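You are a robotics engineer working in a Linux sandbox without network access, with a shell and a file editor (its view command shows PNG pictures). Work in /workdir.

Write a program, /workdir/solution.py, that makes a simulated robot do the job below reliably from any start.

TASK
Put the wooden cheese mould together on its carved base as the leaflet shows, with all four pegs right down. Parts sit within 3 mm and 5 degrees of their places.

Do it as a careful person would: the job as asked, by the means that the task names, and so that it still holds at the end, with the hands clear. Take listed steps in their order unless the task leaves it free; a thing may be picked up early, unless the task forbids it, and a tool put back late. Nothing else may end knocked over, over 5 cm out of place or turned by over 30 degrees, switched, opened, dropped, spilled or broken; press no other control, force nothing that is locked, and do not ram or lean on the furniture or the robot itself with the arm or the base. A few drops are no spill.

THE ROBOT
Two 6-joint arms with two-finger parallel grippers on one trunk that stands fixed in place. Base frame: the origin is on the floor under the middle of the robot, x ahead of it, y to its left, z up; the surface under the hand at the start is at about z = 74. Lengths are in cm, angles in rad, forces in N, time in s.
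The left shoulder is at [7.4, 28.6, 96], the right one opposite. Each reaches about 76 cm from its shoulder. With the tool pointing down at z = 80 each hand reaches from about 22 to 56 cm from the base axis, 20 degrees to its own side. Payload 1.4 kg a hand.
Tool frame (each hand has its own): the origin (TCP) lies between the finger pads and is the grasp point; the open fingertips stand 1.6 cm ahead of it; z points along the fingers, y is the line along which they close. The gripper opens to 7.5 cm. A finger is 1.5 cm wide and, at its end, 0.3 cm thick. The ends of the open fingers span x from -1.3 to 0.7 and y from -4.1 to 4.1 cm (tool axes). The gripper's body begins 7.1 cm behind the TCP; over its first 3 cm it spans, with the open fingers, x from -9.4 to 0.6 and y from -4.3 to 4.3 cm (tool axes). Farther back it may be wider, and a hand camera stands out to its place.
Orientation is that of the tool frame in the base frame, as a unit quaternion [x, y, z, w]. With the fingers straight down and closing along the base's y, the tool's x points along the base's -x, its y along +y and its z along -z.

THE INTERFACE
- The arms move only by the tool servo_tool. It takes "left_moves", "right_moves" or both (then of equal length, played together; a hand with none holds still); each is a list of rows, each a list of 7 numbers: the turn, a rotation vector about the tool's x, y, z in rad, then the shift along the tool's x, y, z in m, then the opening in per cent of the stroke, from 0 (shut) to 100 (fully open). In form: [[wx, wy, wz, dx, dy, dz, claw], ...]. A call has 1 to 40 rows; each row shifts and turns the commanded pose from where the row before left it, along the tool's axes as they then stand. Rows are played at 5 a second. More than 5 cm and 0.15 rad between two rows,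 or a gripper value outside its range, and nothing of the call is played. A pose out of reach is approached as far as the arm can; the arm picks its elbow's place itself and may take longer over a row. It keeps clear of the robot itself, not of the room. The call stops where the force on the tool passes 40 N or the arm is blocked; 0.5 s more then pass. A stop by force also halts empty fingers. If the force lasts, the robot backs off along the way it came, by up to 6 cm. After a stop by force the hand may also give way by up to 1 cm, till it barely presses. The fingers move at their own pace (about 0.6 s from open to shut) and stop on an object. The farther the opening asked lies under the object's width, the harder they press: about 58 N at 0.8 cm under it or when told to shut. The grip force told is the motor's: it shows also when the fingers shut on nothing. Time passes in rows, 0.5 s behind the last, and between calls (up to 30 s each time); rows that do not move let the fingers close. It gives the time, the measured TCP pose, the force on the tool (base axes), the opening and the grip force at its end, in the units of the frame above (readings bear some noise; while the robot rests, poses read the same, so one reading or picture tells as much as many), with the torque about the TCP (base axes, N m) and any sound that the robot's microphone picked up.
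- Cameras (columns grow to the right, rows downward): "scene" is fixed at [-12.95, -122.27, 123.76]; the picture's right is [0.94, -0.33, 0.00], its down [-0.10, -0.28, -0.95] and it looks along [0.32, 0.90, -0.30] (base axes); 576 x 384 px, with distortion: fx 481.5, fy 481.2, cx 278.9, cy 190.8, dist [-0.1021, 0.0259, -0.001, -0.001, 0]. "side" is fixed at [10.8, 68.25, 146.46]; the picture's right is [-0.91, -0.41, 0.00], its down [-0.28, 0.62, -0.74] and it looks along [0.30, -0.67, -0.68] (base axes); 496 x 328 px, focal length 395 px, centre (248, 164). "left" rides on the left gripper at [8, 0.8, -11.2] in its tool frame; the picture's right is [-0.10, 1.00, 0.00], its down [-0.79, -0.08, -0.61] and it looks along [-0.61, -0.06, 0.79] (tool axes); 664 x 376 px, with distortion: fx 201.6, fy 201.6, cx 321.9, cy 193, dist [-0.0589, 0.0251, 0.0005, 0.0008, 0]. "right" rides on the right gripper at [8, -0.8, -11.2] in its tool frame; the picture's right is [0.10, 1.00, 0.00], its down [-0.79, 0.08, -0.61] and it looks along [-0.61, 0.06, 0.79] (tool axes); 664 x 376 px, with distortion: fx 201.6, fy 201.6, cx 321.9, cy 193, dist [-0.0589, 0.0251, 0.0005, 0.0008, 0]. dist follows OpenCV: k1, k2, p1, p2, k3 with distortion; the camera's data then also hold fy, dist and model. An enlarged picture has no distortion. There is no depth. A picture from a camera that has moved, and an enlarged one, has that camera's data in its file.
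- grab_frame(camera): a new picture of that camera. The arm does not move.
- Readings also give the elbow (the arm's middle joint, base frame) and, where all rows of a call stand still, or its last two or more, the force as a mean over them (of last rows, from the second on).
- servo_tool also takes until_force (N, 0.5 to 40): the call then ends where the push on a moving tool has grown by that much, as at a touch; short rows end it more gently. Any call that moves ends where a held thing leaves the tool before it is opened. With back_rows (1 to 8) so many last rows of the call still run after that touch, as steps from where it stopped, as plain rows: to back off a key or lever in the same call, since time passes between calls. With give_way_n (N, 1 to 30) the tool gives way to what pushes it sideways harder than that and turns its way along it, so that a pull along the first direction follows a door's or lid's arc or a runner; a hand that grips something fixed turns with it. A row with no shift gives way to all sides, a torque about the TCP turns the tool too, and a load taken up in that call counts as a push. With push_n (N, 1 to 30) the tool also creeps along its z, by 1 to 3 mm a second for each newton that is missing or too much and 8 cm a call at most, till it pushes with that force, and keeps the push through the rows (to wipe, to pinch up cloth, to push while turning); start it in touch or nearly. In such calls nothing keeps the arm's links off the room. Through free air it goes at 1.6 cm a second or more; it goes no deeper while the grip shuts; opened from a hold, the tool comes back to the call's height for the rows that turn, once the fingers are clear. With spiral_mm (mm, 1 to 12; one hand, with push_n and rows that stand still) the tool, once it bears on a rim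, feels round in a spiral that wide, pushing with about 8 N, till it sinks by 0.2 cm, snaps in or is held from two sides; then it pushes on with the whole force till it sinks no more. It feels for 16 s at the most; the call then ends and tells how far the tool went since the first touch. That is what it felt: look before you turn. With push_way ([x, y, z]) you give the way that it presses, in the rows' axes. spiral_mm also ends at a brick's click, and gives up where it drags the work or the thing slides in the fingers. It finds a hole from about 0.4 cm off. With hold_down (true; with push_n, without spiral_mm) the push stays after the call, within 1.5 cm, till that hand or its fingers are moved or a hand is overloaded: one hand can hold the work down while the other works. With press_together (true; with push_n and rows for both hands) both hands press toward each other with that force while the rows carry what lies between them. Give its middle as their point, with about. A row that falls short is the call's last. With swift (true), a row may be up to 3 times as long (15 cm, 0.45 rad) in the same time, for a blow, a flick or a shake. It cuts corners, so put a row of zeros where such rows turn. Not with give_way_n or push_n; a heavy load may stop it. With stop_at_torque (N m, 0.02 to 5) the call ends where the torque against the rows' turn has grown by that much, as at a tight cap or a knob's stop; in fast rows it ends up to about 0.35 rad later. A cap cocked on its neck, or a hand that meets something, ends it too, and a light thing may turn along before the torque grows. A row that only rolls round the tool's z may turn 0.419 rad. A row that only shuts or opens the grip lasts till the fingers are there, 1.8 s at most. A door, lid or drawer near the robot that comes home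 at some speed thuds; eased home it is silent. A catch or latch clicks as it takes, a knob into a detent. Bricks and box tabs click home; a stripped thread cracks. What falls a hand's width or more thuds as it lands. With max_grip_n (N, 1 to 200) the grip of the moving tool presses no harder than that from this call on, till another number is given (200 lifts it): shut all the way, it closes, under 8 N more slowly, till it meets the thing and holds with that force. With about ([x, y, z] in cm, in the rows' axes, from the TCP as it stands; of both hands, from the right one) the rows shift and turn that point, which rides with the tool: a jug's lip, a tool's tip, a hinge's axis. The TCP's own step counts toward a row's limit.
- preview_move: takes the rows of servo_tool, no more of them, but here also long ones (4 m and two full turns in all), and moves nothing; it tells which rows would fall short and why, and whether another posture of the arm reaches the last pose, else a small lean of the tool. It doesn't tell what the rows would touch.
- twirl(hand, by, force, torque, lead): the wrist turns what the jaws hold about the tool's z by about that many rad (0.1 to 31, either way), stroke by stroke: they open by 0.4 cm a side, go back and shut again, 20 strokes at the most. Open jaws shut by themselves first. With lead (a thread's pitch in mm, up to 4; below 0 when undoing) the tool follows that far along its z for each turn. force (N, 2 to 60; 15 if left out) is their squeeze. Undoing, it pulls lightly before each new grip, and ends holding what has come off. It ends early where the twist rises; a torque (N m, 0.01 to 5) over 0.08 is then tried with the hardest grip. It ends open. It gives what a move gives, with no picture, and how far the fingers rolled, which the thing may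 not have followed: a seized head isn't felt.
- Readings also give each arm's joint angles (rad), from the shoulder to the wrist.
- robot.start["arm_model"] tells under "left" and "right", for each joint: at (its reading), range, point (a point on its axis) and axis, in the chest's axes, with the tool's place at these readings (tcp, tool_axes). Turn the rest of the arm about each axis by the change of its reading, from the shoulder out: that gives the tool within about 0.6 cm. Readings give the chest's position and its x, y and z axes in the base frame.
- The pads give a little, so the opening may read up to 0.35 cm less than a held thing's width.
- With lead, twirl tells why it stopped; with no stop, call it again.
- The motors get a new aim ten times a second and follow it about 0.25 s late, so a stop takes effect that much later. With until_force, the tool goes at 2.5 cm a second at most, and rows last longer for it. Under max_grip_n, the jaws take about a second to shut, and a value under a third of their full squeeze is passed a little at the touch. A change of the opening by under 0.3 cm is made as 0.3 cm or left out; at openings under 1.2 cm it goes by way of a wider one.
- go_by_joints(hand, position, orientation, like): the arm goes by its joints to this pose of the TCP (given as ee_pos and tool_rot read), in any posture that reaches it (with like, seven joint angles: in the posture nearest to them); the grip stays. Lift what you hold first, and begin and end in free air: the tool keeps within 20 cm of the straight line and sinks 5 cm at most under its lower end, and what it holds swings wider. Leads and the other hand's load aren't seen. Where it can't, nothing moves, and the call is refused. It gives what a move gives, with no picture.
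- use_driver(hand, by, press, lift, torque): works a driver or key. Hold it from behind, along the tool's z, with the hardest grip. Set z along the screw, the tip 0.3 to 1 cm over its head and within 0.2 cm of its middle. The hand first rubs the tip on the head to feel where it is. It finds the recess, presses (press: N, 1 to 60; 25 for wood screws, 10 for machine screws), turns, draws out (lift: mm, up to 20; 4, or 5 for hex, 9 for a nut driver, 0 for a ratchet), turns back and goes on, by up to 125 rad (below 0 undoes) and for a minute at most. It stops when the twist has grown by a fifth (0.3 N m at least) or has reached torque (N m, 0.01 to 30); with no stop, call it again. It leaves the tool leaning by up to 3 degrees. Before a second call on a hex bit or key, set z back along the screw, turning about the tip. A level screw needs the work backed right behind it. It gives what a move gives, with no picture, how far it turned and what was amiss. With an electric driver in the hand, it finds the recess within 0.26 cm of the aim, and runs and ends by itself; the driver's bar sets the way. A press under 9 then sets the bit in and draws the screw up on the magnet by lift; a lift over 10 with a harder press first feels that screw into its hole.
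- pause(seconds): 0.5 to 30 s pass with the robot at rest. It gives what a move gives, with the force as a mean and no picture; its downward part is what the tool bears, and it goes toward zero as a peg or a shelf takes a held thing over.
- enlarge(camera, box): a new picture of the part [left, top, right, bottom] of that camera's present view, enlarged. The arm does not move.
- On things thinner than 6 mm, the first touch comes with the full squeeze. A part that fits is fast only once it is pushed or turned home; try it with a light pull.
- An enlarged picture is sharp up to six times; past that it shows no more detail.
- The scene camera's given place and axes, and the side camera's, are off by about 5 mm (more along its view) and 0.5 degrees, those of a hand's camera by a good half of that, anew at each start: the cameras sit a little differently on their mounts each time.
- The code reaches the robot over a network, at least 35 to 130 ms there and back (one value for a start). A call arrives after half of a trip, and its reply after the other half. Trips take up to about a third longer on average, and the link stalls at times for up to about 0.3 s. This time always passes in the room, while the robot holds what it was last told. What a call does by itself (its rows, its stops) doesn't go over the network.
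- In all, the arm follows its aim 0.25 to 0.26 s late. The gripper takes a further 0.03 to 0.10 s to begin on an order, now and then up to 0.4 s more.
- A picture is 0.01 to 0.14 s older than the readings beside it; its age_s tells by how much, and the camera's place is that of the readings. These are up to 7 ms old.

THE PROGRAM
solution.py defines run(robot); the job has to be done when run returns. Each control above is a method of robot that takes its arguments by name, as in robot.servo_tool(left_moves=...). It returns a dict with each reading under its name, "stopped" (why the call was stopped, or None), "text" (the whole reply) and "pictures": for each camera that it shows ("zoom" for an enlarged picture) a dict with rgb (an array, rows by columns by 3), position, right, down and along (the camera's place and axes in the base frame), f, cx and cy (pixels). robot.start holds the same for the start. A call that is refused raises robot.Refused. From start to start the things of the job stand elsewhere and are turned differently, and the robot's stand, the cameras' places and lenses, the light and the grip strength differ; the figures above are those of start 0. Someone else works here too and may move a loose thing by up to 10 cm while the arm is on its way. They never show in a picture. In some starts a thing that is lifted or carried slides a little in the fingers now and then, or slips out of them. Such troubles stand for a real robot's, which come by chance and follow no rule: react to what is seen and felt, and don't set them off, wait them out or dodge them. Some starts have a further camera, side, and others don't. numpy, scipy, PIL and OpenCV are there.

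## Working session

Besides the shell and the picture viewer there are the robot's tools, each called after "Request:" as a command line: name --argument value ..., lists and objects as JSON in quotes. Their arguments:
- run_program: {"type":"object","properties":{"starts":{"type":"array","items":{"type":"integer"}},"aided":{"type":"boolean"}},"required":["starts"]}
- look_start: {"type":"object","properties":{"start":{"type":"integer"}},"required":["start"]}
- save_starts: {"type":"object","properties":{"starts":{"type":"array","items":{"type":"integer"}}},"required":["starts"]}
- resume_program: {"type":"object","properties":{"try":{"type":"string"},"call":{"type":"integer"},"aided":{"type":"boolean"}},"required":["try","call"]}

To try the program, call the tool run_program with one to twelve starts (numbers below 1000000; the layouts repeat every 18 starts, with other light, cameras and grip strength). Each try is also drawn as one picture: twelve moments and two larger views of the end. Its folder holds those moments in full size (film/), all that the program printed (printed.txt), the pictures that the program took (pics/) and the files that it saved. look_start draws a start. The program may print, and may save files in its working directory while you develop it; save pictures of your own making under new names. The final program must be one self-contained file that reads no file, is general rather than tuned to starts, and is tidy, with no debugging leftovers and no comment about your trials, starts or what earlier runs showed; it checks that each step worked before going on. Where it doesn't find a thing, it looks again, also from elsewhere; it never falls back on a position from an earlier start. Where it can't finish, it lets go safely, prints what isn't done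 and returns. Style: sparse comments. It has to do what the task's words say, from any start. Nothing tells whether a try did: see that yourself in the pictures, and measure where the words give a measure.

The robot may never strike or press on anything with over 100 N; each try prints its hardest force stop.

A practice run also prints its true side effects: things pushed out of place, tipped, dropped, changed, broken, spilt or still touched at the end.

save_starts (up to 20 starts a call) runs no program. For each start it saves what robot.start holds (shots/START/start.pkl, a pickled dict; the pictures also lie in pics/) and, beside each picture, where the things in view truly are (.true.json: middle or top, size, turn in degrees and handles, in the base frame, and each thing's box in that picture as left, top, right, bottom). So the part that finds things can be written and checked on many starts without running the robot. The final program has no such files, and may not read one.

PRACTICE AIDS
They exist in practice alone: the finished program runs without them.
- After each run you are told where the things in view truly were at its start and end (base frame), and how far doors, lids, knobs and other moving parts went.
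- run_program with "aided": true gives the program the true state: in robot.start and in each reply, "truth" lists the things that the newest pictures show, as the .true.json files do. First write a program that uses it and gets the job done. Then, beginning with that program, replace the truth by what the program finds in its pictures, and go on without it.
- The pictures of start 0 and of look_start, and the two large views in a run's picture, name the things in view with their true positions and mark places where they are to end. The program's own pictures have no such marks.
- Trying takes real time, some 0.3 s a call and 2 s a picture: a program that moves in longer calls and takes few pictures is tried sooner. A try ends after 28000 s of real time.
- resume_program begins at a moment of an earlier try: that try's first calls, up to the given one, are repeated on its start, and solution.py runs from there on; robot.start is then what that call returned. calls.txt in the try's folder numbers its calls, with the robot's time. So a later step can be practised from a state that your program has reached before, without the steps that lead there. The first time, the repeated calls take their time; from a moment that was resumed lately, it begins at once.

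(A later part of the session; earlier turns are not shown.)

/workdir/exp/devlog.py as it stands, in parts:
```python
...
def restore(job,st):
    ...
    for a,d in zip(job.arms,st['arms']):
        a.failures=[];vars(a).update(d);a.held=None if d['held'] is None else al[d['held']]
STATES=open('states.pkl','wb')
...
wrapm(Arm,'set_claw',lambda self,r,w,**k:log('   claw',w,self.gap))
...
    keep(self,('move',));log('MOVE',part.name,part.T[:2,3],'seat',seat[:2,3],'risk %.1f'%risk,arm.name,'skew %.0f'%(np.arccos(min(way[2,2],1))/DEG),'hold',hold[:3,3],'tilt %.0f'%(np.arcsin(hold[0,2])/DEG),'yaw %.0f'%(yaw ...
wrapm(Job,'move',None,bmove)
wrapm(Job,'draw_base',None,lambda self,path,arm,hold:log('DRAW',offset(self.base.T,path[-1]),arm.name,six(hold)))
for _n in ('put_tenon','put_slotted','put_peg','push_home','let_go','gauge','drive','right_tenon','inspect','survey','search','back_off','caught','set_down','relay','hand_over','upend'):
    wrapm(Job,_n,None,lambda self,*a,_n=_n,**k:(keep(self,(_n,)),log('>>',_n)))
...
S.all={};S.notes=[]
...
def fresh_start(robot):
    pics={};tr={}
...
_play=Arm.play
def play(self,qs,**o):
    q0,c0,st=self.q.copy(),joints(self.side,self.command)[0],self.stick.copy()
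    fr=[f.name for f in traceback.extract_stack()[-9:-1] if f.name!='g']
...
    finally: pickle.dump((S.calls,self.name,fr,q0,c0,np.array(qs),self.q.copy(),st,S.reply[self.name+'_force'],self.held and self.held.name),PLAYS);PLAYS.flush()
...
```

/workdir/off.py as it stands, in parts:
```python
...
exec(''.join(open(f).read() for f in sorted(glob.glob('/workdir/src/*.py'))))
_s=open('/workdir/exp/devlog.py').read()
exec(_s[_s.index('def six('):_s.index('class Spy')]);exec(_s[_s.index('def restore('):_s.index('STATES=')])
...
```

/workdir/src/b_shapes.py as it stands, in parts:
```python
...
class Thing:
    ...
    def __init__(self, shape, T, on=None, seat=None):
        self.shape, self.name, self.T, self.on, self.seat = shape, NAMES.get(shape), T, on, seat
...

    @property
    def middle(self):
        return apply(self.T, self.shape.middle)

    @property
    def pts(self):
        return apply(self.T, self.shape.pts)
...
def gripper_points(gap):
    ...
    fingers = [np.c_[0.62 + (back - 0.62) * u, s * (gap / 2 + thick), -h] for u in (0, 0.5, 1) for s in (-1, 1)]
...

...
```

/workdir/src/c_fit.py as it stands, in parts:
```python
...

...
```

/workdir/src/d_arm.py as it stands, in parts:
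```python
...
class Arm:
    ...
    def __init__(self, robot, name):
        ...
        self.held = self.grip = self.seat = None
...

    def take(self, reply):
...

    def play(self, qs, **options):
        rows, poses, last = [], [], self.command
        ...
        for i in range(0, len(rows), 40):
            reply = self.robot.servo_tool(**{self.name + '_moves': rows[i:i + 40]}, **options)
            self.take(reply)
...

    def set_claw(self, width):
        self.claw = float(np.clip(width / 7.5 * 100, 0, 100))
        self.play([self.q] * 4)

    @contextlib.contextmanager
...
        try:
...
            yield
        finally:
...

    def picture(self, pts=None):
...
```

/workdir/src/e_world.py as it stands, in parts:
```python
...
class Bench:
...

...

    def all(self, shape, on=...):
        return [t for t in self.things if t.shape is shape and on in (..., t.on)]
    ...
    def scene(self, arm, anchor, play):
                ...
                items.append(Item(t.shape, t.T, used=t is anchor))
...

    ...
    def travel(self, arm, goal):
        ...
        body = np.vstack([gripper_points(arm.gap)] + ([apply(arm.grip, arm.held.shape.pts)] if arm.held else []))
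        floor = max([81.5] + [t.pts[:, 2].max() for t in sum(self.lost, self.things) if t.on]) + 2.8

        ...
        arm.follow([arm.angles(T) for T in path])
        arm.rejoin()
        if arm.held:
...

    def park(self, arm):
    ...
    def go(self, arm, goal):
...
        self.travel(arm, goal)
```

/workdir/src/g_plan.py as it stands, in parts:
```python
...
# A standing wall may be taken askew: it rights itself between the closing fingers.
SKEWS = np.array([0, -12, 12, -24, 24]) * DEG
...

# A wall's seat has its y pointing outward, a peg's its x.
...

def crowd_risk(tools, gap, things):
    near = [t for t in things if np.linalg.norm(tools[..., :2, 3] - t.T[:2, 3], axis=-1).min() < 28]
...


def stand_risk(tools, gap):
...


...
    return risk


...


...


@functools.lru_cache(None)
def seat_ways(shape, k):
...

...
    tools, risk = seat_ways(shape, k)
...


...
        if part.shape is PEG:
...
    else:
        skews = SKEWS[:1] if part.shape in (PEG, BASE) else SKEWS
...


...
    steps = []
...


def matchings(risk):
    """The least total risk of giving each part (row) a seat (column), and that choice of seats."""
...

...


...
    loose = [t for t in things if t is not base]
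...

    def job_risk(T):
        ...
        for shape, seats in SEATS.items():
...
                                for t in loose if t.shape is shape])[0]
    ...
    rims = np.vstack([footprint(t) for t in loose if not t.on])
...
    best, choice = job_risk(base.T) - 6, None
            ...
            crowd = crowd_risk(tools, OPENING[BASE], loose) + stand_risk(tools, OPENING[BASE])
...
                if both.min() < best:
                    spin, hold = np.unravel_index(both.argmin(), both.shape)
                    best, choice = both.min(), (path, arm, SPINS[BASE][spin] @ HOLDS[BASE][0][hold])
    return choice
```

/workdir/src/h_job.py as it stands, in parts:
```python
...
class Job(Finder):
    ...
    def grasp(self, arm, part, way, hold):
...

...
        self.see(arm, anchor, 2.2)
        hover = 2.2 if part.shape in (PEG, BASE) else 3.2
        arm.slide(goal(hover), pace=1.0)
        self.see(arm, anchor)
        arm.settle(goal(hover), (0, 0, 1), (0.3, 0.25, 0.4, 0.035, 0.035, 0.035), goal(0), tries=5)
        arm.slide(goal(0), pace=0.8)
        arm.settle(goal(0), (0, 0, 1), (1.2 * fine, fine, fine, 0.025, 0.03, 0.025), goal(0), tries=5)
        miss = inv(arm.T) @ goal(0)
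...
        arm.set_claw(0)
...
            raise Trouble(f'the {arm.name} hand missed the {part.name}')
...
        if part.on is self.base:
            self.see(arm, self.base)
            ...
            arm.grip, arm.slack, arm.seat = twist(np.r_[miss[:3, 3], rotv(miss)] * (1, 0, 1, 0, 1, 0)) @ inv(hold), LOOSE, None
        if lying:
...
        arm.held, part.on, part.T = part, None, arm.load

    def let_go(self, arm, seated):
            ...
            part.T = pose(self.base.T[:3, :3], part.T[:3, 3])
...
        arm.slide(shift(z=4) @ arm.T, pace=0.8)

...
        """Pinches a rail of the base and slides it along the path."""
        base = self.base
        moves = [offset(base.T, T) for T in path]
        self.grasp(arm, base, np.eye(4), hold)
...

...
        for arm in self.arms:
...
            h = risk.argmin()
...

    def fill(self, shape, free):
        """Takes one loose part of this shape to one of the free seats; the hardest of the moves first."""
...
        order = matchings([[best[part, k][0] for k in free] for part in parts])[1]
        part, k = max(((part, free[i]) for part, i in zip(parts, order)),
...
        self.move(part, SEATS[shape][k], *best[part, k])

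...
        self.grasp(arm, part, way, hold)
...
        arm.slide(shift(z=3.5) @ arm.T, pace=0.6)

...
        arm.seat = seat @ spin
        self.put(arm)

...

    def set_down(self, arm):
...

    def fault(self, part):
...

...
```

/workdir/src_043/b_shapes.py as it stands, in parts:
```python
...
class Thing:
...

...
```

```bash
cd /workdir && diff -rq src src_043; cat > p1.py <<'E'
from ed import *
# shapes
sub('src/b_shapes.py',"self.share, self.mends = np.nan, 0","self.share, self.mends, self.relays = np.nan, 0, 0")
sub('src/b_shapes.py','''    @property
    def stray(self):''','''    @property
    def lying(self):
        return abs(self.T[2, 2]) < 0.45

    @property
    def stray(self):''')
sub('src/b_shapes.py',"    return np.vstack(fingers + [box((-9.5, -4.4, 0.8), (-4.4, 0, 4.4), (-6.2,)), box((7.3, 10), (-2, 0, 2), (-10.6, -12.5))])",
"""    palm = [box((-9.5, -4.4, 0.8), (-4.4, 0, 4.4), (-6.2,)), box((-9.5,), (-4.4, 4.4), (-10.1,))]
    return np.vstack(fingers + palm + [box((7.3, 10), (-2, 0, 2), (-10.6, -12.5))])""")
# fit
cut('src/c_fit.py','def gripper_items',None,'''def gripper_items(T, gap, rides=True):
    """A gripper with its tool at T, as something that hides what is behind it."""
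    parts = [(FINGERS[s], T @ shift(y=s * gap / 2)) for s in (-1, 1)] + [(PALM, T)]
    return [Item(*part, rides=rides, used=False) for part in parts]
''')
sub('src/f_find.py','gripper_items(arm.mount, arm.gap)','gripper_items(inv(arm.mount), arm.gap)')
# arm
sub('src/d_arm.py',"        self.slack = FIRM\n","        self.slack, self.failures = FIRM, []\n")
sub('src/d_arm.py',"def play(self, qs):","def play(self, qs, **options):")
sub('src/d_arm.py',"rows[i:i + 40]})","rows[i:i + 40]}, **options)")
sub('src/d_arm.py','''    def set_claw(self, width):
        self.claw = float(np.clip(width / 7.5 * 100, 0, 100))
        self.play([self.q] * 4)
''','''    def set_claw(self, width):
        self.claw = float(np.clip(width / 7.5 * 100, 0, 100))
        self.play([self.q] * 4)

    @contextlib.contextmanager
    def lightly(self, newtons):
        try:
            self.play([self.q] * 4, max_grip_n=newtons)
            yield
        finally:
            self.play([self.q] * 4, max_grip_n=200)
''')
# world
sub('src/e_world.py',"        return items + gripper_items(arm.mount, arm.gap) + [Item(STAND, np.eye(4), used=False)]",
"""        if (other := self.other(arm)).held is anchor:
            items += gripper_items(anchor.T @ inv(other.grip), other.gap, rides=False)
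        return items + gripper_items(inv(arm.mount), arm.gap) + [Item(STAND, np.eye(4), used=False)]""")
sub('src/e_world.py','''    def all(self, shape, on=...):''','''    def other(self, arm):
        return self.arms[arm.side > 0]

    def all(self, shape, on=...):''')
sub('src/e_world.py',"for t in sum(self.lost, self.things) if t is not arm.held]) + 2.8","for t in sum(self.lost, self.things) if t.on]) + 2.8")
sub('src/e_world.py',"        arm.rejoin()\n","        arm.rejoin()\n        if arm.held:\n            arm.held.T = arm.load\n")
sub('src/e_world.py',"self.park(self.arms[arm.side > 0])","self.park(self.other(arm))")
# plan
sub('src/g_plan.py','''SKEWS = np.array([0, -12, 12, -24, 24]) * DEG
''','''SKEWS = np.array([0, -12, 12, -24, 24]) * DEG
# A lying wall is taken by its edges, a lying peg by its head; these holds are in level frames under the part.
FLAT_HOLDS = {TENON: (EDGE_HOLDS := holds([(3, 0, 1), (1.5, 0, 1)], range(-15, 26, 5))), SLOTTED: EDGE_HOLDS,
              PEG: holds([(0, 0, 1.1)], range(-25, 36, 5))}
LEVELS = {shape: inv(RESTS[shape][-1]) @ shift(2.75 * (shape is PEG)) @ spins(2) for shape in FLAT_HOLDS}
WALL_FLIPS = shift(z=WALL_H / 2) @ np.vstack([spins(2), spins(2) @ turn(x=np.pi)]) @ shift(z=-WALL_H / 2)
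TAKING_OVER = holds([(-3.5, 0, 4.5)], [20])[0][0]
''')
cut('src/g_plan.py','def crowd_risk','@functools.lru_cache','''def crowd_risk(tools, gap, things):
    near = [t for t in things if np.linalg.norm(tools[..., :2, 3] - t.T[:2, 3], axis=-1).min() < 28]
    return shortfall(clearance(tools, gap, near).min(0), 1.0, 0.2) if near else 0.0


def stand_risk(tools, gap):
    return shortfall(clearance(tools, gap, ROBOT).min(0), 3.2, 0.0) if tools[..., 0, 3].min() < 35 else 0.0


def tool_risk(arm, tools, gap, things=()):
    """The risk in leading a tool through poses (step, ...); those near a grasp that has failed are shunned."""
    risk = reach_risk(arm.side, tools) + stand_risk(tools, gap) + crowd_risk(tools, gap, things)
    for T in arm.failures:
        D = inv(T) @ tools[0]
        risk = risk + 8 * np.exp(-(D[..., :3, 3] ** 2).sum(-1) / 16 - (4 - np.trace(D, axis1=-2, axis2=-1)) / 0.07)
    return risk


def opening(part):
    """How wide the fingers come at a part."""
    if part.on or part.shape in (PEG, BASE):
        return OPENING[part.shape]
    return 7.5 if part.lying else 4.6


def tilt_of(grip):
    """The tool's tilt when a thing held so is upright."""
    return np.arctan2(-grip[..., 0, 2], -grip[..., 2, 2])


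''')
cut('src/g_plan.py','def put_risk','def matchings','''def put_risk(arm, base, shape, k, things=()):
    tools, risk = seat_ways(shape, k)
    return risk + tool_risk(arm, base @ tools, OPENING[shape], things)


def pick_ways(arm, part, things):
    """Poses, in the part's frame, in which the fingers may meet it; the holds; and the risk (way, hold) in each."""
    if part.lying:
        ways, (grips, risk) = LEVELS[part.shape], FLAT_HOLDS[part.shape]
        if part.shape is PEG:
            risk = np.abs(tilt_of(np.linalg.inv(ways[:, None] @ grips))) * 3 - 2.5
    else:
        skews = SKEWS[:1] if part.shape in (PEG, BASE) else SKEWS
        ways = np.array([shift(z=5) @ turn(x=a) @ shift(z=-5) @ S for a in skews for S in SPINS[part.shape]])
        grips, risk = HOLDS[part.shape][0], np.repeat(6 * np.abs(skews), len(SPINS[part.shape]))[:, None]
    tools = (part.T @ np.array([ways, ways @ shift(z=3)]))[:, :, None] @ grips
    return ways, grips, risk + tool_risk(arm, tools, opening(part), [t for t in things if t is not part])


def sweep(arm, base, things, tilt):
    """Tool poses that swing a peg, held across the fingers, upright against a face of the mould, and its grip after."""
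    start = tilt_of(arm.grip)
    way = np.sign(start)
    faces = [base.T @ seat @ flat(x, u * THICK / 2, WALL_H, u * way * np.pi / 2)
             for shape, u in ((TENON, 1), (TENON, -1), (SLOTTED, 1)) for seat in SEATS[shape] for x in (-2.5, 0, 2.5)]
    steps = []
    for out, up, s in [(2, 1, 0), (2, -2, 0)] + [(0.2 - 0.2 * s, 0.6 * s - 2, s) for s in np.linspace(0, 1, 5)] + [(1.2, -1.4, 1)]:
        hold = holds([(0, 0, 6.25)], [(start + s * (tilt - start)) / DEG])[0][0]
        steps.append(shift(way * out, 0, up) @ turn(y=(1 - s) * (start - tilt) / 2) @ hold)
    tools = np.array(faces) @ np.array(steps)[:, None]
    return tools[:, np.argmin(tool_risk(arm, tools, arm.gap, [t for t in things if t is not arm.held]))], inv(hold)


''')
sub('src/g_plan.py','''def better_place(things, base):
    """Where to draw the base so that the arms reach every seat: (its poses on the way, side, hold), or None to leave it."""
    loose = [t for t in things if t is not base]
    picks = {side: {t: pick_ways(side, t, things)[1].min(0) for t in loose if t.shape in SEATS} for side in (1, -1)}
''','''def resting_places(arm, things):
    """Poses on the table in which a hand may leave what it holds, with their risk; the safest first."""
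    shape = arm.held.shape
    rest = min([np.eye(4), *RESTS[shape]], key=lambda T: (T @ inv(arm.grip))[2, 2])
    spots = box(range(27, 52, 3), range(-39, 40, 3), np.arange(0, 360, 20) * DEG)
    poses = np.array([flat(x, y, TABLE_Z, yaw) for x, y, yaw in spots]) @ rest
    pts = probes(shape) @ poses[:, :3, :3].swapaxes(1, 2) + poses[:, None, :3, 3]
    risk = tool_risk(arm, np.array([poses, shift(z=4) @ poses]) @ inv(arm.grip), arm.gap + 2, things)
    risk += shortfall(distance(pts, things), 6, 2.5) + shortfall(pts[..., 0].min(1), 26, 22) + 0.06 * np.abs(spots[:, 1])
    return [(risk[k], poses[k]) for k in np.argsort(risk)]


def better_place(arms, things, base):
    """Where to draw the base so that the arms reach every seat: (its poses on the way, arm, hold), or None to leave it."""
    loose = [t for t in things if t is not base]
    picks = {(arm, t): pick_ways(arm, t, things)[2].min(None if t.lying else 0) for arm in arms for t in loose if t.shape in SEATS}
''')
sub('src/g_plan.py','''            puts = {side: [put_risk(side, T, shape, k, ()).min(0) for k in range(len(seats))] for side in picks}
            total += matchings([[min((picks[side][t] + puts[side][k]).min() for side in picks) for k in range(len(seats))]''',
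'''            puts = {arm: [put_risk(arm, T, shape, k).min(0) for k in range(len(seats))] for arm in arms}
            total += matchings([[min((picks[arm, t] + puts[arm][k]).min() for arm in arms) for k in range(len(seats))]''')
sub('src/g_plan.py',"grabs = {side: pick_ways(side, base, things)[1] + HOLDS[BASE][1] for side in picks}","grabs = {arm: pick_ways(arm, base, things)[2] + HOLDS[BASE][1] for arm in arms}")
sub('src/g_plan.py','''            for side, grab in grabs.items():
                both = risk + 0.5 * (grab + crowd + reach_risk(side, tools))''','''            for arm, grab in grabs.items():
                both = risk + 0.5 * (grab + crowd + reach_risk(arm.side, tools))''')
sub('src/g_plan.py',"(path, side, SPINS","(path, arm, SPINS")
# job
cut('src/h_job.py',"        anchor, fine = part.on or part","        if part.on is self.base:",'''        anchor, fine, lying = part.on or part, 0.13 if part.shape is PEG else 0.22, part.lying
        if abs(arm.gap - opening(part)) > 0.2:
            arm.set_claw(opening(part))
        if self.other(arm).held is not part:
            self.park(self.other(arm))
        arm.failures.append(goal(0))
        self.travel(arm, goal(6))
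        self.see(arm, anchor, 2.2)
        hover = 2.2 if part.shape in (PEG, BASE) else 3.2
        arm.slide(goal(hover), pace=1.0)
        self.see(arm, anchor)
        arm.settle(goal(hover), (0, 0, 1), (0.3, 0.25, 0.4, 0.035, 0.035, 0.035), goal(0), tries=5)
        arm.slide(goal(0), pace=0.8)
        arm.settle(goal(0), (0, 0, 1), (1.2 * fine, fine, fine, 0.025, 0.03, 0.025), goal(0), tries=5)
        miss = inv(arm.T) @ goal(0)
        if miss[2, 3] > 0.9:
            raise Trouble(f'the {arm.name} hand does not get round the {part.name}')
        arm.set_claw(0)
        if abs(arm.gap - (WALL_H - 0.05 if lying and part.shape is not PEG else GRIPPED[part.shape])) > 0.35:
            raise Trouble(f'the {arm.name} hand missed the {part.name}')
        arm.failures.pop()
''')
sub('src/h_job.py',"        arm.held, part.on, part.T = part, None, arm.load\n","""        if lying:
            arm.grip = arm.grip @ inv(way)
        arm.held, part.on, part.T = part, None, arm.load
""")
sub('src/h_job.py',"        arm.set_claw(OPENING[part.shape])\n        arm.slide(shift(z=4)","        arm.set_claw(max(OPENING[part.shape], arm.gap + 1.3))\n        arm.slide(shift(z=4)")
sub('src/h_job.py','''    def draw_base(self, path, side, hold):
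        """Pinches a rail of the base and slides it along the path."""
        arm, base = self.arms[side < 0], self.base
''','''    def draw_base(self, path, arm, hold):
        """Pinches a rail of the base and slides it along the path."""
        base = self.base
''')
cut('src/h_job.py','    def fill(self','    def fault(self','''    def plan(self, part, k, things):
        """The safest way to a seat: risk, arm, how the part is met and held, its spin in the seat and the tool's tilt."""
        others, plans = [t for t in things if self.base not in (t, t.on) and t is not part], []
        for arm in self.arms:
            ways, grips, pick = pick_ways(arm, part, things)
            put = put_risk(arm, self.base.T, part.shape, k, others)
            risk = put.min(0) + pick.min(None if part.lying else 0)
            h = risk.argmin()
            w, g = np.unravel_index(pick.argmin(), pick.shape) if part.lying else (pick[:, h].argmin(), h)
            plans.append((risk[h], arm, ways[w], grips[g], SPINS[part.shape][put[:, h].argmin()], TILTS[h % len(TILTS)] * DEG))
        return min(plans, key=lambda plan: plan[0])

    def fill(self, shape, free):
        """Takes one loose part of this shape to one of the free seats; the hardest of the moves first."""
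        parts = [t for t in self.all(shape) if t.on is not self.base]
        if fallen := [t for t in parts if t.lying and shape is not PEG]:
            return self.relay(fallen)
        best = {(part, k): self.plan(part, k, self.things) for part in parts for k in free}
        order = matchings([[best[part, k][0] for k in free] for part in parts])[1]
        part, k = max(((part, free[i]) for part, i in zip(parts, order)),
                      key=lambda key: (distance(key[0].pts, [self.base]) < 1, best[key][0]))
        if best[part, k][0] > HOPELESS and not part.on and part.relays < 2:
            return self.relay([part])
        self.move(part, SEATS[shape][k], *best[part, k])

    def lift(self, arm, part, way, hold, risk):
        if risk > 2 * HOPELESS:
            raise Trouble(f'a {part.name} is out of reach')
        self.grasp(arm, part, way, hold)
        part.mends = 0
        arm.slide(shift(z=3.5) @ arm.T, pace=0.6)

    def move(self, part, seat, risk, arm, way, hold, spin, tilt):
        self.lift(arm, part, way, hold, risk)
        if part.lying:
            self.upend(arm, tilt)
        arm.seat = seat @ spin
        self.put(arm)

    def upend(self, arm, tilt):
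        """Lets a lightly held peg swing upright between the fingers."""
        self.go(arm, shift(z=2) @ sweep(arm, self.base, self.things, tilt)[0][0])
        self.see(arm, self.base, 2.2)
        tools, grip = sweep(arm, self.base, self.things, tilt)
        arm.slide(*tools[:2], pace=0.6)
        arm.settle(tools[1], tol=(0.3, 0.3, 0.3, 0.04, 0.04, 0.04), tries=3)
        with arm.lightly(4):
            arm.slide(*tools[2:-1], pace=0.4)
            arm.settle(tools[-2], tol=(0.25, 0.25, 0.4, 0.04, 0.04, 0.04), tries=2, free=False)
            arm.relax()
        arm.grip = grip
        arm.slide(tools[-1], pace=0.6)
        self.see(arm, self.base)

    def relay(self, parts):
        """Takes the easiest of these parts to a better place; a lying wall is stood up on the way."""
        picks = []
        for part, arm in itertools.product(parts, self.arms):
            ways, grips, risk = pick_ways(arm, part, self.things)
            w, g = np.unravel_index(risk.argmin(), risk.shape)
            picks.append((arm, part, ways[w], grips[g], risk[w, g]))
        arm, part, *how = min(picks, key=lambda pick: pick[-1])
        part.relays += 1
        self.lift(arm, part, *how)
        self.set_down(self.hand_over(arm) if part.lying and part.shape is not PEG else arm)

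    def hand_over(self, giver):
        """The other hand takes a wall, which is held by its edges, by its faces."""
        taker, wall = self.other(giver), giver.held
        offer = flat(38, 0, 90, 30 * DEG * giver.side) @ turn(x=45 * DEG * giver.side) @ shift(z=-WALL_H / 2)
        flip = min(WALL_FLIPS, key=lambda F: np.diag(offer @ inv(giver.grip @ F)) @ (1, 0, 1, 0))
        self.go(giver, offer @ inv(giver.grip @ flip))
        self.grasp(taker, wall, flip, TAKING_OVER)
        giver.held = None
        giver.set_claw(7.5)
        giver.slide(giver.T @ shift(z=-8), pace=1.0)
        return taker

    def set_down(self, arm):
        """Leaves the held part on a clear spot of the table from which it can be taken to a seat."""
        part, best = arm.held, (np.inf, None)
        others = [t for t in sum(self.lost, self.things) if t is not part]
        for risk, T in resting_places(arm, others)[:150]:
            if risk + 2 < best[0]:
                later = min(self.plan(Thing(part.shape, T), k, others)[0] for k in self.free_seats(part.shape))
                best = min(best, (risk + later, T), key=lambda place: place[0])
        goal = best[1]
        self.go(arm, shift(z=2.5) @ goal @ inv(arm.grip))
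        self.land(arm, goal[2, 3])
        goal[:2, 3] = arm.load[:2, 3]
        try:
            self.let_go(arm, False)
        finally:
            part.T = goal

''')
sub('src/h_job.py',"pick_ways(arm.side, part, self.things)[1][:len(ways)]","pick_ways(arm, part, self.things)[2][:len(ways)]")
sub('src/h_job.py',"""            if arm.held:
                self.put(arm)
        if not self.all(TENON, self.base) and (move := better_place(self.things, self.base)):""","""            if arm.held:
                (self.set_down if arm.seat is None else self.put)(arm)
        if not self.all(TENON, self.base) and (move := better_place(self.arms, self.things, self.base)):""")
s=open('src/h_job.py').read();i=s.rindex('    def set_down(self, arm):');j=s.index('    def work(self)');open('src/h_job.py','w').write(s[:i]+s[j:])
# devlog
sub('exp/devlog.py','def bmove(self,part,seat,risk,arm,way,hold,spin):','def bmove(self,part,seat,risk,arm,way,hold,spin,tilt):')
sub('exp/devlog.py',"lambda self,path,side,hold:log('DRAW',offset(self.base.T,path[-1]),side,six(hold))","lambda self,path,arm,hold:log('DRAW',offset(self.base.T,path[-1]),arm.name,six(hold))")
sub('exp/devlog.py',"'caught','set_down')","'caught','set_down','relay','hand_over','upend')")
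sub('exp/devlog.py',"def play(self,qs):","def play(self,qs,**o):")
sub('exp/devlog.py',"try: _play(self,qs)","try: _play(self,qs,**o)")
sub('exp/devlog.py',"        vars(a).update(d);","        a.failures=[];vars(a).update(d);")
sub('exp/devlog.py',"def fresh_start(robot):","""wrapm(Job,'lift',None,lambda self,arm,part,way,hold,risk:part.lying and log('LIFT',arm.name,part.name,part.middle,six_flat(part.T@way@hold),'risk %.1f'%risk))
def fresh_start(robot):""")
E
python3 p1.py && ./mk.sh && cat > t31.py <<'E'
from off import *
import time
# clearance between the two grippers in the handover
for hold,r in zip(*EDGE_HOLDS):
    tool=inv(ON_SIDE)@hold
    G=[Thing(Shape(BLACK,[s.pts]),tool@shift(y=u*3)) for u in (-1,1) for s in FINGERS[u].solids]+[Thing(Shape(BLACK,[s.pts]),tool) for s in PALM.solids]+[Thing(Shape(BLACK,[box((0,10),(-2.5,2.5),(-10,-14))]),tool)]
    T=np.array([shift(z=u)@TAKING_OVER for u in (0,2,4,6)])
    print(hold[0,3].round(1),round(float(tilt_of(inv(hold))/DEG)),clearance(T,4.6,G).round(1),end='; ')
print()
for run,call in (('043_start48',132),('043_start55',234),('039_start41',None),('043_start51',None)):
    sts=[st for tag,st in states(run) if tag[0]=='move' and any(n in('tenon wall','slotted wall','peg') and abs(T[2,2])<.4 for n,T,*_ in st['things'])]
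    j=job_of(run,sts[0]);print(run,sts[0]['calls'])
    for p in j.things:
        if p.lying:
            for a in j.arms:
                w,g,r=pick_ways(a,p,j.things);print('  ',p.name,p.middle,a.name,r.min().round(1),np.unravel_index(r.argmin(),r.shape))
            if p.shape is PEG:
                for k in j.free_seats(PEG):
                    risk,a,way,hold,spin,tilt=j.plan(p,k,j.things);a.grip=inv(way@hold);a.held=p;a.gap=1.6
                    t,g=sweep(a,j.base,j.things,tilt);print('   ',k,round(risk,1),a.name,tilt_of(a.grip)/DEG,tilt/DEG,tool_risk(a,t[:,None],1.6,[u for u in j.things if u is not p]),six_flat(t[1]),six_flat(t[-2]));a.held=None
            else:
                for a in j.arms:
                    a.held=p;a.grip=inv(TAKING_OVER);a.gap=1.55;t0=time.time();o=[t for t in j.things if t is not p];best=(np.inf,None);n=0
                    for risk,T in resting_places(a,o)[:150]:
                        if risk+2<best[0]:
                            n+=1;best=min(best,(risk+min(j.plan(Thing(p.shape,T),k,o)[0] for k in j.free_seats(p.shape)),T),key=lambda x:x[0])
                    print('     set',a.name,round(best[0],1),six_flat(best[1]),n,round(time.time()-t0,1));a.held=None
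E
python3 t31.py
```

```text
3.2 -15 [4.10 5.00 5.60 6.40]; 3.1 -10 [3.80 4.80 5.40 6.20]; 3.1 -5 [3.50 4.60 5.20 6.00]; 3.0 0 [3.20 4.40 5.00 5.80]; 2.9 5 [2.90 4.10 4.70 5.50]; 2.9 10 [2.70 3.80 4.40 5.20]; 2.8 15 [2.40 3.40 4.10 4.90]; 2.8 20 [2.20 3.10 3.70 4.50]; 2.7 25 [2.00 2.70 3.40 4.20]; 1.7 -15 [2.80 3.60 4.20 5.00]; 1.6 -10 [2.60 3.40 4.00 4.80]; 1.6 -5 [2.40 3.20 3.80 4.70]; 1.5 0 [2.20 3.00 3.70 4.50]; 1.4 5 [2.00 2.70 3.40 4.20]; 1.4 10 [1.60 2.40 3.10 3.90]; 1.3 15 [1.30 2.10 2.80 3.60]; 1.3 20 [1.00 1.80 2.50 3.30]; 1.2 25 [0.60 1.50 2.20 3.10]; 
043_start48 137
   tenon wall [ 41.36 -30.44  74.80] left 127.2 (np.int64(0), np.int64(0))
   tenon wall [ 41.36 -30.44  74.80] right 0.1 (np.int64(0), np.int64(13))
     set left 1.1 [ 27.00  -3.00  74.00   0.00   0.00 -80.00] 1 1.2
     set right 1.1 [ 27.00  -3.00  74.00   0.00   0.00 100.00] 1 1.1
043_start55 147
   slotted wall [44.46 -7.75 74.80] left 0.8 (np.int64(0), np.int64(17))
   slotted wall [44.46 -7.75 74.80] right 0.1 (np.int64(0), np.int64(13))
     set left 0.0 [ 30.00   0.00  74.00   0.00   0.00 -80.00] 1 1.6
     set right 0.0 [ 30.00   0.00  74.00   0.00   0.00 100.00] 1 1.5
   tenon wall [ 52.95 -16.32  74.80] left 106.7 (np.int64(1), np.int64(0))
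   tenon wall [ 52.95 -16.32  74.80] right 0.8 (np.int64(0), np.int64(6))
     set left 0.5 [ 27.00   0.00  74.00   0.00   0.00 -80.00] 1 1.1
     set right 0.4 [27.00  0.00 74.00  0.00  0.00 80.00] 1 1.2
039_start41 432
   peg [ 29.35 -28.00  74.66] left 124.0 (np.int64(0), np.int64(0))
   peg [ 29.35 -28.00  74.66] right 50.5 (np.int64(0), np.int64(3))
    0 50.5 right 74.00000000000001 5.0 [0.00] [  51.06  -14.96   83.75  168.94    0.17 -176.84] [  45.90  -15.27   85.57  179.56    0.02 -176.65]
    1 51.7 right 74.00000000000001 25.0 [0.00] [  50.02  -15.02   84.19  162.92    0.25 -176.92] [  45.67  -15.28   85.51  175.36    0.09 -176.75]
    2 52.2 right 74.00000000000001 29.999999999999996 [0.00] [  61.22  -11.85   84.35  161.22    0.28 -176.95] [  57.09  -12.10   85.56  173.46    0.12 -176.78]
    3 50.5 right 74.00000000000001 5.0 [0.00] [  51.06  -14.96   83.75  168.94    0.17 -176.84] [  45.90  -15.27   85.57  179.56    0.02 -176.65]
043_start51 112
   tenon wall [ 47.62 -12.36  74.80] left 86.3 (np.int64(1), np.int64(11))
   tenon wall [ 47.62 -12.36  74.80] right 0.1 (np.int64(0), np.int64(13))
     set left 0.5 [39.00 -6.00 74.00  0.00  0.00 20.00] 1 1.3
     set right 1.3 [48.00 -3.00 74.00  0.00  0.00 20.00] 1 1.4
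```

```bash
cd /workdir && cat > t32.py <<'E'
from off import *
sts=[st for tag,st in states('039_start41') if tag[0]=='move' and st['calls']==432]
j=job_of('039_start41',sts[0]);p=[t for t in j.things if t.lying][0];a=j.arms[1]
print(p.T)
for t in j.things: print(t.name,t.middle,yaw_of(t.T)/DEG)
ways,g=LEVELS[PEG],FLAT_HOLDS[PEG][0]
tools=(p.T@np.array([ways,ways@shift(z=3)]))[:,:,None]@g
print(leeway(-1,tools).min(0));print(clearance(tools,2.9,ROBOT).min(0));print(clearance(tools,2.9,[t for t in j.things if t is not p]).min(0))
E
python3 t32.py; grep -nE "TROUBLE|MOVE|>> survey|FOUND peg " runs/039_start41/log.txt | cut -c1-140 | head -24
```

```text
[[  0.07  -0.73   0.68  26.96]
 [  0.08   0.69   0.72 -30.52]
 [ -0.99   0.00   0.10  74.29]
 [  0.00   0.00   0.00   1.00]]
peg block [ 26.54 -17.42  75.60] -75.29187741348713
peg [ 25.01 -11.61  77.96] -75.29179851801096
peg [ 26.02 -15.48  77.95] -75.29188473701022
peg [ 28.05 -23.23  77.96] -75.2918630611144
slotted wall [ 51.18 -18.22  77.01] 3.3740285205447065
slotted wall [50.49 -6.50 77.03] 3.3715512795657374
base [ 50.89 -12.42  73.67] -86.63026907123924
tenon wall [ 56.60 -11.96  77.13] -86.7601743103502
tenon wall [ 45.03 -12.77  77.15] 93.45917947748704
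peg [ 29.35 -28.00  74.66] 46.54348133019421
[[ 10.98  12.79  14.57  16.33  17.40  15.78  14.19  12.66  11.17   9.75   8.39   7.11   5.92]
 [ -1.56  -2.43  -3.33  -4.25  -5.19  -6.14  -7.09  -8.05  -9.00  -9.94 -10.88 -11.80 -12.71]]
[[11.05 10.10  9.15  8.22  7.33  6.54  5.87  5.06  4.41  3.83  3.33  2.91  2.56]
 [ 2.60  2.98  3.43  3.94  4.50  5.13  5.56  6.05  6.58  7.14  7.74  8.37  9.03]]
[[-0.30 -0.23 -0.15 -0.08 -0.17 -0.08 -0.11 -0.13 -0.16 -0.27 -0.33 -0.25 -0.18]
 [-0.23 -0.30 -0.32 -0.20 -0.11  0.00  0.04  0.03 -0.04 -0.12 -0.20 -0.28 -0.35]]
1:[0 0s] >> survey
46:[24 42s] FOUND peg block [ 27.25 -15.96  75.60] true-est [ 0.55 -0.04  0.00] yaw -3
47:[24 42s] MOVE tenon wall [ 50.30 -28.22] seat [0.00 5.82] risk 5.4 right skew 0 hold [-1.90  0.00  4.87] tilt 35 yaw 93
96:[70 116s] MOVE tenon wall [30.41 12.79] seat [ 0.00 -5.82] risk 0.2 right skew 0 hold [-1.62  0.00  4.99] tilt 10 yaw 93
151:[107 177s] MOVE slotted wall [45.06 16.12] seat [-5.80  0.00] risk 1.6 left skew 0 hold [-1.90  0.00  4.87] tilt 35 yaw 3
281:[180 296s] MOVE slotted wall [ 49.75 -36.17] seat [5.80 0.00] risk 0.0 right skew 0 hold [-0.06  0.00  5.00] tilt 5 yaw 4
290:[188 311s] TROUBLE a slotted wall slipped out of the right hand
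295:[192 318s] >> survey
337:[213 355s] FOUND peg block [ 27.28 -16.02  75.60] true-est [0.52 0.02 0.00] yaw -3
348:[215 360s] MOVE slotted wall [ 49.66 -36.25] seat [5.80 0.00] risk 0.0 right skew 0 hold [-0.06  0.00  5.00] tilt 5 yaw 3
431:[254 420s] MOVE peg [ 27.91 -17.92] seat [-7.20  5.82] risk 1.7 right skew 0 hold [-0.35  0.00  6.96] tilt 30 yaw 4
441:[263 440s] TROUBLE a peg slipped out of the right hand
445:[266 443s] >> survey
850:[347 646s] FOUND peg block [ 26.48 -17.48  75.60] true-est [ 1.32  1.48 -0.00] yaw 1
851:[347 646s] FOUND peg [ 29.15 -27.85  74.66] true-est [-0.55 -0.35  0.04] yaw -8
863:[351 658s] TROUBLE the base is not where it was
867:[354 666s] >> survey
1057:[430 806s] FOUND peg block [ 26.54 -17.42  75.60] true-est [ 1.56  1.42 -0.00] yaw 2
1059:[430 806s] FOUND peg [ 29.35 -28.00  74.66] true-est [-0.75 -0.20  0.04] yaw -8
1072:[432 811s] MOVE peg [ 26.96 -30.52] seat [-7.20 -5.82] risk 52.8 left skew 0 hold [-0.40  0.00  6.92] tilt 35 yaw -87
1076:[437 826s] TROUBLE the peg is not where it was
1080:[440 832s] >> survey
1465:[519 1018s] FOUND peg block [ 26.58 -17.46  75.60] true-est [ 1.52  1.46 -0.00] yaw 2
1466:[519 1018s] FOUND peg [ 29.23 -27.56  74.66] true-est [-0.63 -0.64  0.04] yaw -7
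```

```bash
cd /workdir && W=120 ./lg.sh 039_start41 263 300 '\]        *\(tenon\|peg\|slott\)' | head -90; ls runs/039_start41/ | head; ls runs/039_start41/pics | grep -v zoom | head -40 | tr '\n' ' '
```

```text
263 STOPPED stopped in row 13 (right hand): the held thing left the tool; the commanded pose is now the measured one | t
263 TROUBLE a peg slipped out of the right hand
263 >> back_off
264 >> back_off
266 claw 1.6 1.6
266 >> survey
268 >> search
269 identify [49.00 -8.00 77.00]
270 try slotted wall 0.65 [50.50 -8.50 -3.96]
270 try slotted wall lying 0.32 [50.43 -9.06 11.04]
270 try peg block 0.23 [51.00 -9.50 -3.89]
272 >> search
273 identify [45.00 -11.00 75.60]
274 try slotted wall 0.59 [44.50 -13.00 -86.46]
274 try slotted wall 0.09 [49.00 -7.00 56.04]
274 try slotted wall lying 0.13 [43.06 -10.40 78.54]
274 try peg block 0.18 [45.00 -11.50 -78.89]
274 identify [53.00 -5.00 75.60]
275 try slotted wall 0.86 [50.50 -5.00 3.54]
275 try slotted wall 0.14 [57.00 -8.00 -18.96]
275 try slotted wall lying 0.17 [51.81 -2.51 3.54]
275 try peg block 0.19 [52.50 -5.00 3.61]
275 look right slotted wall 0.86 [49.91 -6.54 3.33] err [-1.16] [-1.17 0.14] f 613 
275 identify [58.00 -13.00 75.60]
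276 try peg block 0.20 [58.00 -12.50 -146.39]
276 identify [65.00 -9.00 75.60]
277 try peg block 0.21 [63.50 -9.50 -161.39]
277 try peg lying 0.40 [63.67 -10.44 101.04]
278 look right base 0.21 [50.20 0.81 -86.46] err [-1.16] [-1.17 0.14] f 456 FAILED 
278 look right base 0.22 [50.20 0.81 -86.46] err [-1.16] [-1.17 0.14] f 456 FAILED 
278 look right base 0.21 [50.20 0.81 -86.46] err [-1.16] [-1.17 0.14] f 456 FAILED 
278 look right base 0.21 [50.20 0.81 -86.46] err [-1.16] [-1.17 0.14] f 456 FAILED 
280 >> search
282 look left base 0.32 [50.20 0.81 -86.46] err [-1.54] [-1.72 4.85] f 621 FAILED 
282 identify [17.00 -13.00 75.60]
283 try peg block 0.49 [17.50 -10.50 -93.89]
283 identify [17.00 -6.00 75.60]
284 try peg block 0.46 [17.50 -10 -93.89]
284 try peg block 0.44 [18.00 -2.00 -93.89]
285 look left base 0.29 [50.20 0.81 -86.46] err [-1.54] [-1.72 4.85] f 621 FAILED 
285 look left base 0.30 [50.20 0.81 -86.46] err [-1.54] [-1.72 4.85] f 621 FAILED 
285 look left base 0.31 [50.20 0.81 -86.46] err [-1.54] [-1.72 4.85] f 621 FAILED 
285 look left base 0.31 [50.20 0.81 -86.46] err [-1.54] [-1.72 4.85] f 621 FAILED 
287 >> search
289 look right base 0.21 [50.20 0.81 -86.46] err [-1.16] [-1.17 0.14] f 657 FAILED 
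289 identify [27.00 -16.00 75.60]
290 try peg block 0.97 [27.50 -16.00 -71.39]
290 look right peg block 0.98 [27.56 -15.96 -69.66] err [-0.23] [-1.31 0.25] f 703 
290 identify [17.51 1.45 74.82]
291 try peg lying 0.28 [18.68 -4.99 101.04]
291 try peg lying 0.59 [18.21 8.88 -101.46]
292 look right peg block 0.88 [27.51 -15.95 -69.68] err [-0.24] [-1.24 0.35] f 631 
293 look right base 0.20 [50.20 0.81 -86.46] err [-0.24] [-1.24 0.35] f 663 FAILED 
293 look right base 0.20 [50.20 0.81 -86.46] err [-0.24] [-1.24 0.35] f 663 FAILED 
293 look right base 0.24 [50.20 0.81 -86.46] err [-0.24] [-1.24 0.35] f 663 FAILED 
293 look right base 0.21 [50.20 0.81 -86.46] err [-0.24] [-1.24 0.35] f 663 FAILED 
295 >> search
297 look left base 0.19 [50.20 0.81 -86.46] err [-1.54] [-1.72 4.85] f 643 FAILED 
298 look left peg block 0.74 [26.41 -14.92 -74.02] err [-1.36] [-1.35 5.59] f 881 
299 look left base 0.15 [50.20 0.81 -86.46] err [-1.36] [-1.35 5.59] f 631 FAILED 
299 look left base 0.19 [50.20 0.81 -86.46] err [-1.36] [-1.35 5.59] f 631 FAILED 
299 look left base 0.19 [50.20 0.81 -86.46] err [-1.36] [-1.35 5.59] f 631 FAILED 
299 look left base 0.19 [50.20 0.81 -86.46] err [-1.36] [-1.35 5.59] f 631 FAILED 
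calls.txt
film
film.png
fit005.jpg
fit011.jpg
fit012.jpg
fit013.jpg
fit017.jpg
fit018.jpg
fit019.jpg
000_left.json 000_left.png 000_right.json 000_right.png 000_scene.json 000_scene.png 000_side.json 000_side.png 005_left.json 005_left.png 012_right.json 012_right.png 020_left.json 020_left.png 028_right.json 028_right.png 230_left.json 230_left.png 235_right.json 235_right.png 241_left.json 241_left.png 247_right.json 247_right.png 310_left.json 310_left.png 314_right.json 314_right.png 322_left.json 322_left.png 330_right.json 330_right.png 339_left.json 339_left.png 345_right.json 345_right.png 352_left.json 352_left.png 358_right.json 358_right.png 
```

```bash
cd /workdir && grep -E ">> survey" runs/043_start48/log.txt | head -3; grep -E ">> survey" runs/043_start55/log.txt | head -3;grep -E ">> survey|TROUBLE" runs/043_start51/log.txt | head -8 | cut -c1-150; python3 mkres.py 043_start48 86 survey 'undone=job.work()
job.clear()
print(undone,S.notes,S.calls,verdict(job))' && tail -c 300 solution.py
```

```text
[0 0s] >> survey
[86 136s] >> survey
[144 242s] >> survey
[0 0s] >> survey
[123 204s] >> survey
[171 286s] >> survey
[0 0s] >> survey
[38 59s] TROUBLE the left hand missed the tenon wall
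[42 66s] >> survey
[70 113s] TROUBLE the base is not where it was
[73 119s] >> survey
[128 213s] TROUBLE the right hand missed the tenon wall
[132 220s] >> survey
[168 279s] TROUBLE the right arm fell short
AAAAAAAAAAAAAAAAA8D9mZmZmZmb2PwAAAAAAAAAAAAAAAAAAAAAAAAAAAAAAAAAAAAAAAPA/lHSUYmi/KEc/wzMzMzMzM0c/qZmZmZmZmkc/yZmZmZmZmkc/gGJN0vGp/Ec/pHrhR64Ue0c/gGJN0vGp/HSUaMBOdWV1Lg=='
def run(robot):
    job=resumed(robot,BLOB)
    undone=job.work()
    job.clear()
    print(undone,S.notes,S.calls,verdict(job))
```

```bash
cd /workdir && cat >> exp/devlog.py <<'E'
class Enough(Exception): pass
def until(job,name,n=1):
    left=[n]
    def a(self,r,*a,**k):
        left[0]-=1
        if not left[0]: raise Enough
    wrapm(Job,name,a)
    try: print(job.work())
    except Enough: print('enough')
    job.clear();print(S.notes,S.calls,verdict(job))
E
python3 mkres.py 043_start48 86 survey 'until(job,"put")'
```

```text
(no output)
```

Request:
resume_program --try "043_start48" --call 86 --aided true

```text
start 48: the program ran to its end; ended at 566 s after 253 calls; force stops 0; side effects: none; picture: runs/044_start48/film.png
truly, at the start (base frame, cm): carved mould base middle [49.8, 0.0, 75.0], turned -86.0 degrees; tenon wall middle [41.7, 16.1, 77.0], turned -174.0 degrees; slotted wall middle [47.7, 26.7, 77.0], turned 56.0 degrees; tenon wall middle [44.3, -35.6, 77.0], turned -116.0 degrees; slotted wall middle [59.1, -19.7, 77.0], turned 55.0 degrees; mould peg middle [33.9, 8.5, 78.0], turned -87.0 degrees; mould peg middle [34.1, 4.5, 78.0], turned -87.0 degrees; mould peg middle [34.3, 0.5, 78.0], turned -87.0 degrees; mould peg middle [34.5, -3.5, 78.0], turned -87.0 degrees; peg block middle [34.2, 2.5, 75.6], turned -87.0 degrees; leaflet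 middle [72.6, 11.4, 87.3], turned -89.0 degrees
truly, at the end (base frame, cm): carved mould base middle [49.7, 0.0, 75.0], turned -86.0 degrees; tenon wall middle [55.4, 0.5, 78.4], turned 94.0 degrees; slotted wall middle [47.7, 26.7, 77.0], turned 56.0 degrees; tenon wall middle [43.9, -0.3, 78.4], turned 95.0 degrees; slotted wall middle [59.1, -19.7, 77.0], turned 55.0 degrees; mould peg middle [33.9, 8.5, 78.0], turned -87.0 degrees; mould peg middle [34.1, 4.5, 78.0], turned -87.0 degrees; mould peg middle [34.3, 0.5, 78.0], turned -87.0 degrees; mould peg middle [34.5, -3.5, 78.0], turned -87.0 degrees
Starting over from what is there: the tenon wall is not where it was
Starting over from what is there: a tenon wall slipped out of the right hand
enough
[] 250 p10.84 p11.18 p9.72 p9.80 s16.63 s21.02 t0.11 t0.14
```

```bash
cd /workdir && W=150 ./lg.sh 044_start48 0 170 '\]        *\(tenon\|peg\|slott\|try\)\|identify\|search' | head -120
```

```text
4 >> survey
10 look left base 0.94 [50.32 0.02 -84.27] err [-0.15] [-0.06 1.51] f 482 
11 look left peg block 0.96 [34.83 2.19 -85.72] err [-0.23] [-0.06 1.47] f 573 
12 look left slotted wall 0.96 [47.69 26.65 -32.26] err [-0.05] [-0.34 1.62] f 497 
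18 look right base 0.93 [50.22 0.13 -87.00] err [-0.26] [-1.30 2.00] f 493 
19 look right tenon wall 0.96 [38.56 -29.24 67.41] err [-0.03] [-0.77 2.10] f 554 
25 look left base 0.94 [50.20 0.30 -84.19] err [-0.34] [-0.42 1.24] f 637 
34 look right base 0.95 [50.06 0.03 -87.05] err [-0.34] [-1.08 1.93] f 688 
43 look left base 0.90 [50.38 0.45 -84.37] err [0.35] [0.39 1.58] f 678 
49 look right base 0.86 [50.43 -0.42 -87.22] err [0.34] [-1.78 1.89] f 658 
50 look right slotted wall 0.96 [59.22 -20.36 -36.86] err [0.34] [-1.75 2.30] f 828 
50 FOUND base [50.43 -0.42 75.00] d [-0.73 0.42 0] yaw 1
50 FOUND peg block [34.83 2.19 75.60] d [-0.63 0.31 0] yaw -1
50 FOUND slotted wall [47.69 26.65 77.00] d [0.01 0.05 0] yaw -2
50 FOUND tenon wall [41.33 -30.39 74.80] d [0.17 -0.41 0] yaw 2
50 FOUND slotted wall [59.22 -20.36 77.00] d [-0.12 0.66 0] yaw 2
50 >> inspect
55 look left base 0.98 [49.62 -0.38 -84.14] err [-0.57] [0.50 2.26] f 364 
55 look left base 0.98 [49.62 -0.38 -84.15] err [-0.57] [0.50 2.27] f 364 ASKEW
55 faults ['t0.0']
55 >> relay
55 LIFT right tenon wall [41.33 -30.39 74.80] [41.89 -29.07 75.70 -179.83 0 -112.59] risk 0.1
56 claw 7.5 7.46
61 look right tenon wall 0.97 [38.65 -29.56 67.40] err [-0.11] [-1.33 1.78] f 326 
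62 slide miss [0.15 -0.08 0.01] [-0.02 -0.44 0.06] F [0.2, -0.2, 0.9]
63 look right tenon wall 0.06 [38.65 -29.56 67.40] err [-0.11] [-1.33 1.78] f 320 FAILED 
64 look right tenon wall 0.15 [38.65 -29.56 67.40] err [-0.11] [-1.33 1.78] f 299 FAILED 
64 TROUBLE the tenon wall is not where it was
64 >> back_off
65 >> back_off
67 slide miss [0.14 0 0.23] [-0.02 0.05 -0.12] F [-0.2, -0.1, -0.3]
67 >> survey
73 look left base 0.90 [50.35 0.09 -84.41] err [0.80] [0.51 2.42] f 377 
74 look left slotted wall 0.96 [47.69 26.72 -32.21] err [-0.04] [-0.32 1.69] f 501 
75 look left peg block 0.95 [34.87 2.19 -85.66] err [-0.28] [-0.16 1.50] f 587 
81 look right base 0.92 [50.29 0.07 -87.09] err [-0.26] [-1.38 2.02] f 496 
82 look right tenon wall 0.74 [36.23 -21.35 67.40] err [-0.26] [-1.38 2.02] f 576 FAILED 
83 look right slotted wall 0.96 [59.21 -19.91 -36.74] err [0.08] [-1.41 2.48] f 744 
89 look left base 0.95 [50.22 0.27 -84.25] err [-0.32] [-0.35 1.30] f 643 
98 look right base 0.96 [50.22 -0.10 -87.13] err [-0.23] [-1.33 1.92] f 688 
100 look right tenon wall 0.95 [35.97 -22.01 67.07] err [0.01] [-1.78 2.47] f 857 
100 FOUND base [50.22 -0.10 75.00] d [-0.52 0.10 0] yaw 1
100 FOUND slotted wall [47.69 26.72 77.00] d [0.01 -0.02 0] yaw -2
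100 FOUND peg block [34.87 2.19 75.60] d [-0.67 0.31 0] yaw -1
100 FOUND slotted wall [59.21 -19.91 77.00] d [-0.11 0.21 0] yaw 2
100 FOUND tenon wall [38.74 -23.17 74.80] d [0.06 0.17 0] yaw 1
100 >> inspect
105 look left base 0.98 [49.62 -0.37 -84.14] err [-0.55] [0.46 2.26] f 361 
105 look left base 0.98 [49.62 -0.37 -84.15] err [-0.55] [0.47 2.28] f 361 ASKEW
105 faults ['t0.1']
105 >> relay
105 LIFT right tenon wall [38.74 -23.17 74.80] [39.30 -21.85 75.70 -179.83 0 -112.93] risk 0.3
110 look right tenon wall 0.95 [35.91 -21.47 66.66] err [-0.10] [-1.44 1.90] f 326 
111 slide miss [0.32 0.02 0.03] [0 -0.35 -0.09] F [-0.7, -0.5, 0.0]
112 look right tenon wall 0.96 [35.89 -21.36 66.80] err [-0.09] [-1.39 1.81] f 319 
113 slide miss [0.25 0.07 -0.02] [0.03 -0.54 -0.01] F [-0.3, 0.0, 0.2]
114 claw 0 5.92
115 TEXT servo_tool stopped in row 10 (right hand): the held thing left the tool; the commanded pose is now the measured one
115 TROUBLE a tenon wall slipped out of the right hand
115 >> back_off
116 >> back_off
118 claw 1.6 1.6
119 slide miss [-0.02 0 0.16] [-0.03 0.09 -0.04] F [0.2, 0.4, -0.1]
119 >> survey
125 look left base 0.91 [50.41 0.12 -84.36] err [0.81] [0.59 2.43] f 379 
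126 look left slotted wall 0.96 [47.67 26.77 -32.20] err [-0.04] [-0.26 1.77] f 501 
127 look left peg block 0.96 [34.90 2.22 -85.63] err [-0.28] [-0.10 1.50] f 587 
133 look right base 0.93 [50.30 0.07 -87.09] err [-0.26] [-1.33 1.98] f 490 
134 look right tenon wall 0.87 [34.94 -21.03 66.42] err [-0.18] [0.59 4.74] f 576 
140 look left base 0.95 [50.27 0.38 -84.11] err [-0.31] [-0.39 1.24] f 638 
149 look right base 0.94 [50.10 -0.03 -87.14] err [-0.35] [-1.18 1.98] f 694 
158 look left base 0.92 [50.37 0.50 -84.29] err [0.40] [0.43 1.61] f 678 
165 look right base 0.87 [50.46 -0.33 -87.08] err [0.25] [-1.61 1.81] f 658 
166 look right slotted wall 0.94 [59.24 -20.26 -36.89] err [0.38] [-1.64 2.33] f 766 
166 FOUND base [50.46 -0.33 75.00] d [-0.76 0.33 0] yaw 1
166 FOUND slotted wall [47.67 26.77 77.00] d [0.03 -0.07 0] yaw -2
166 FOUND peg block [34.90 2.22 75.60] d [-0.70 0.28 0] yaw -1
166 FOUND tenon wall [37.69 -22.23 74.80] d [1.01 -0.77 0] yaw 3
166 FOUND slotted wall [59.24 -20.26 77.00] d [-0.14 0.56 0] yaw 2
166 >> inspect
```

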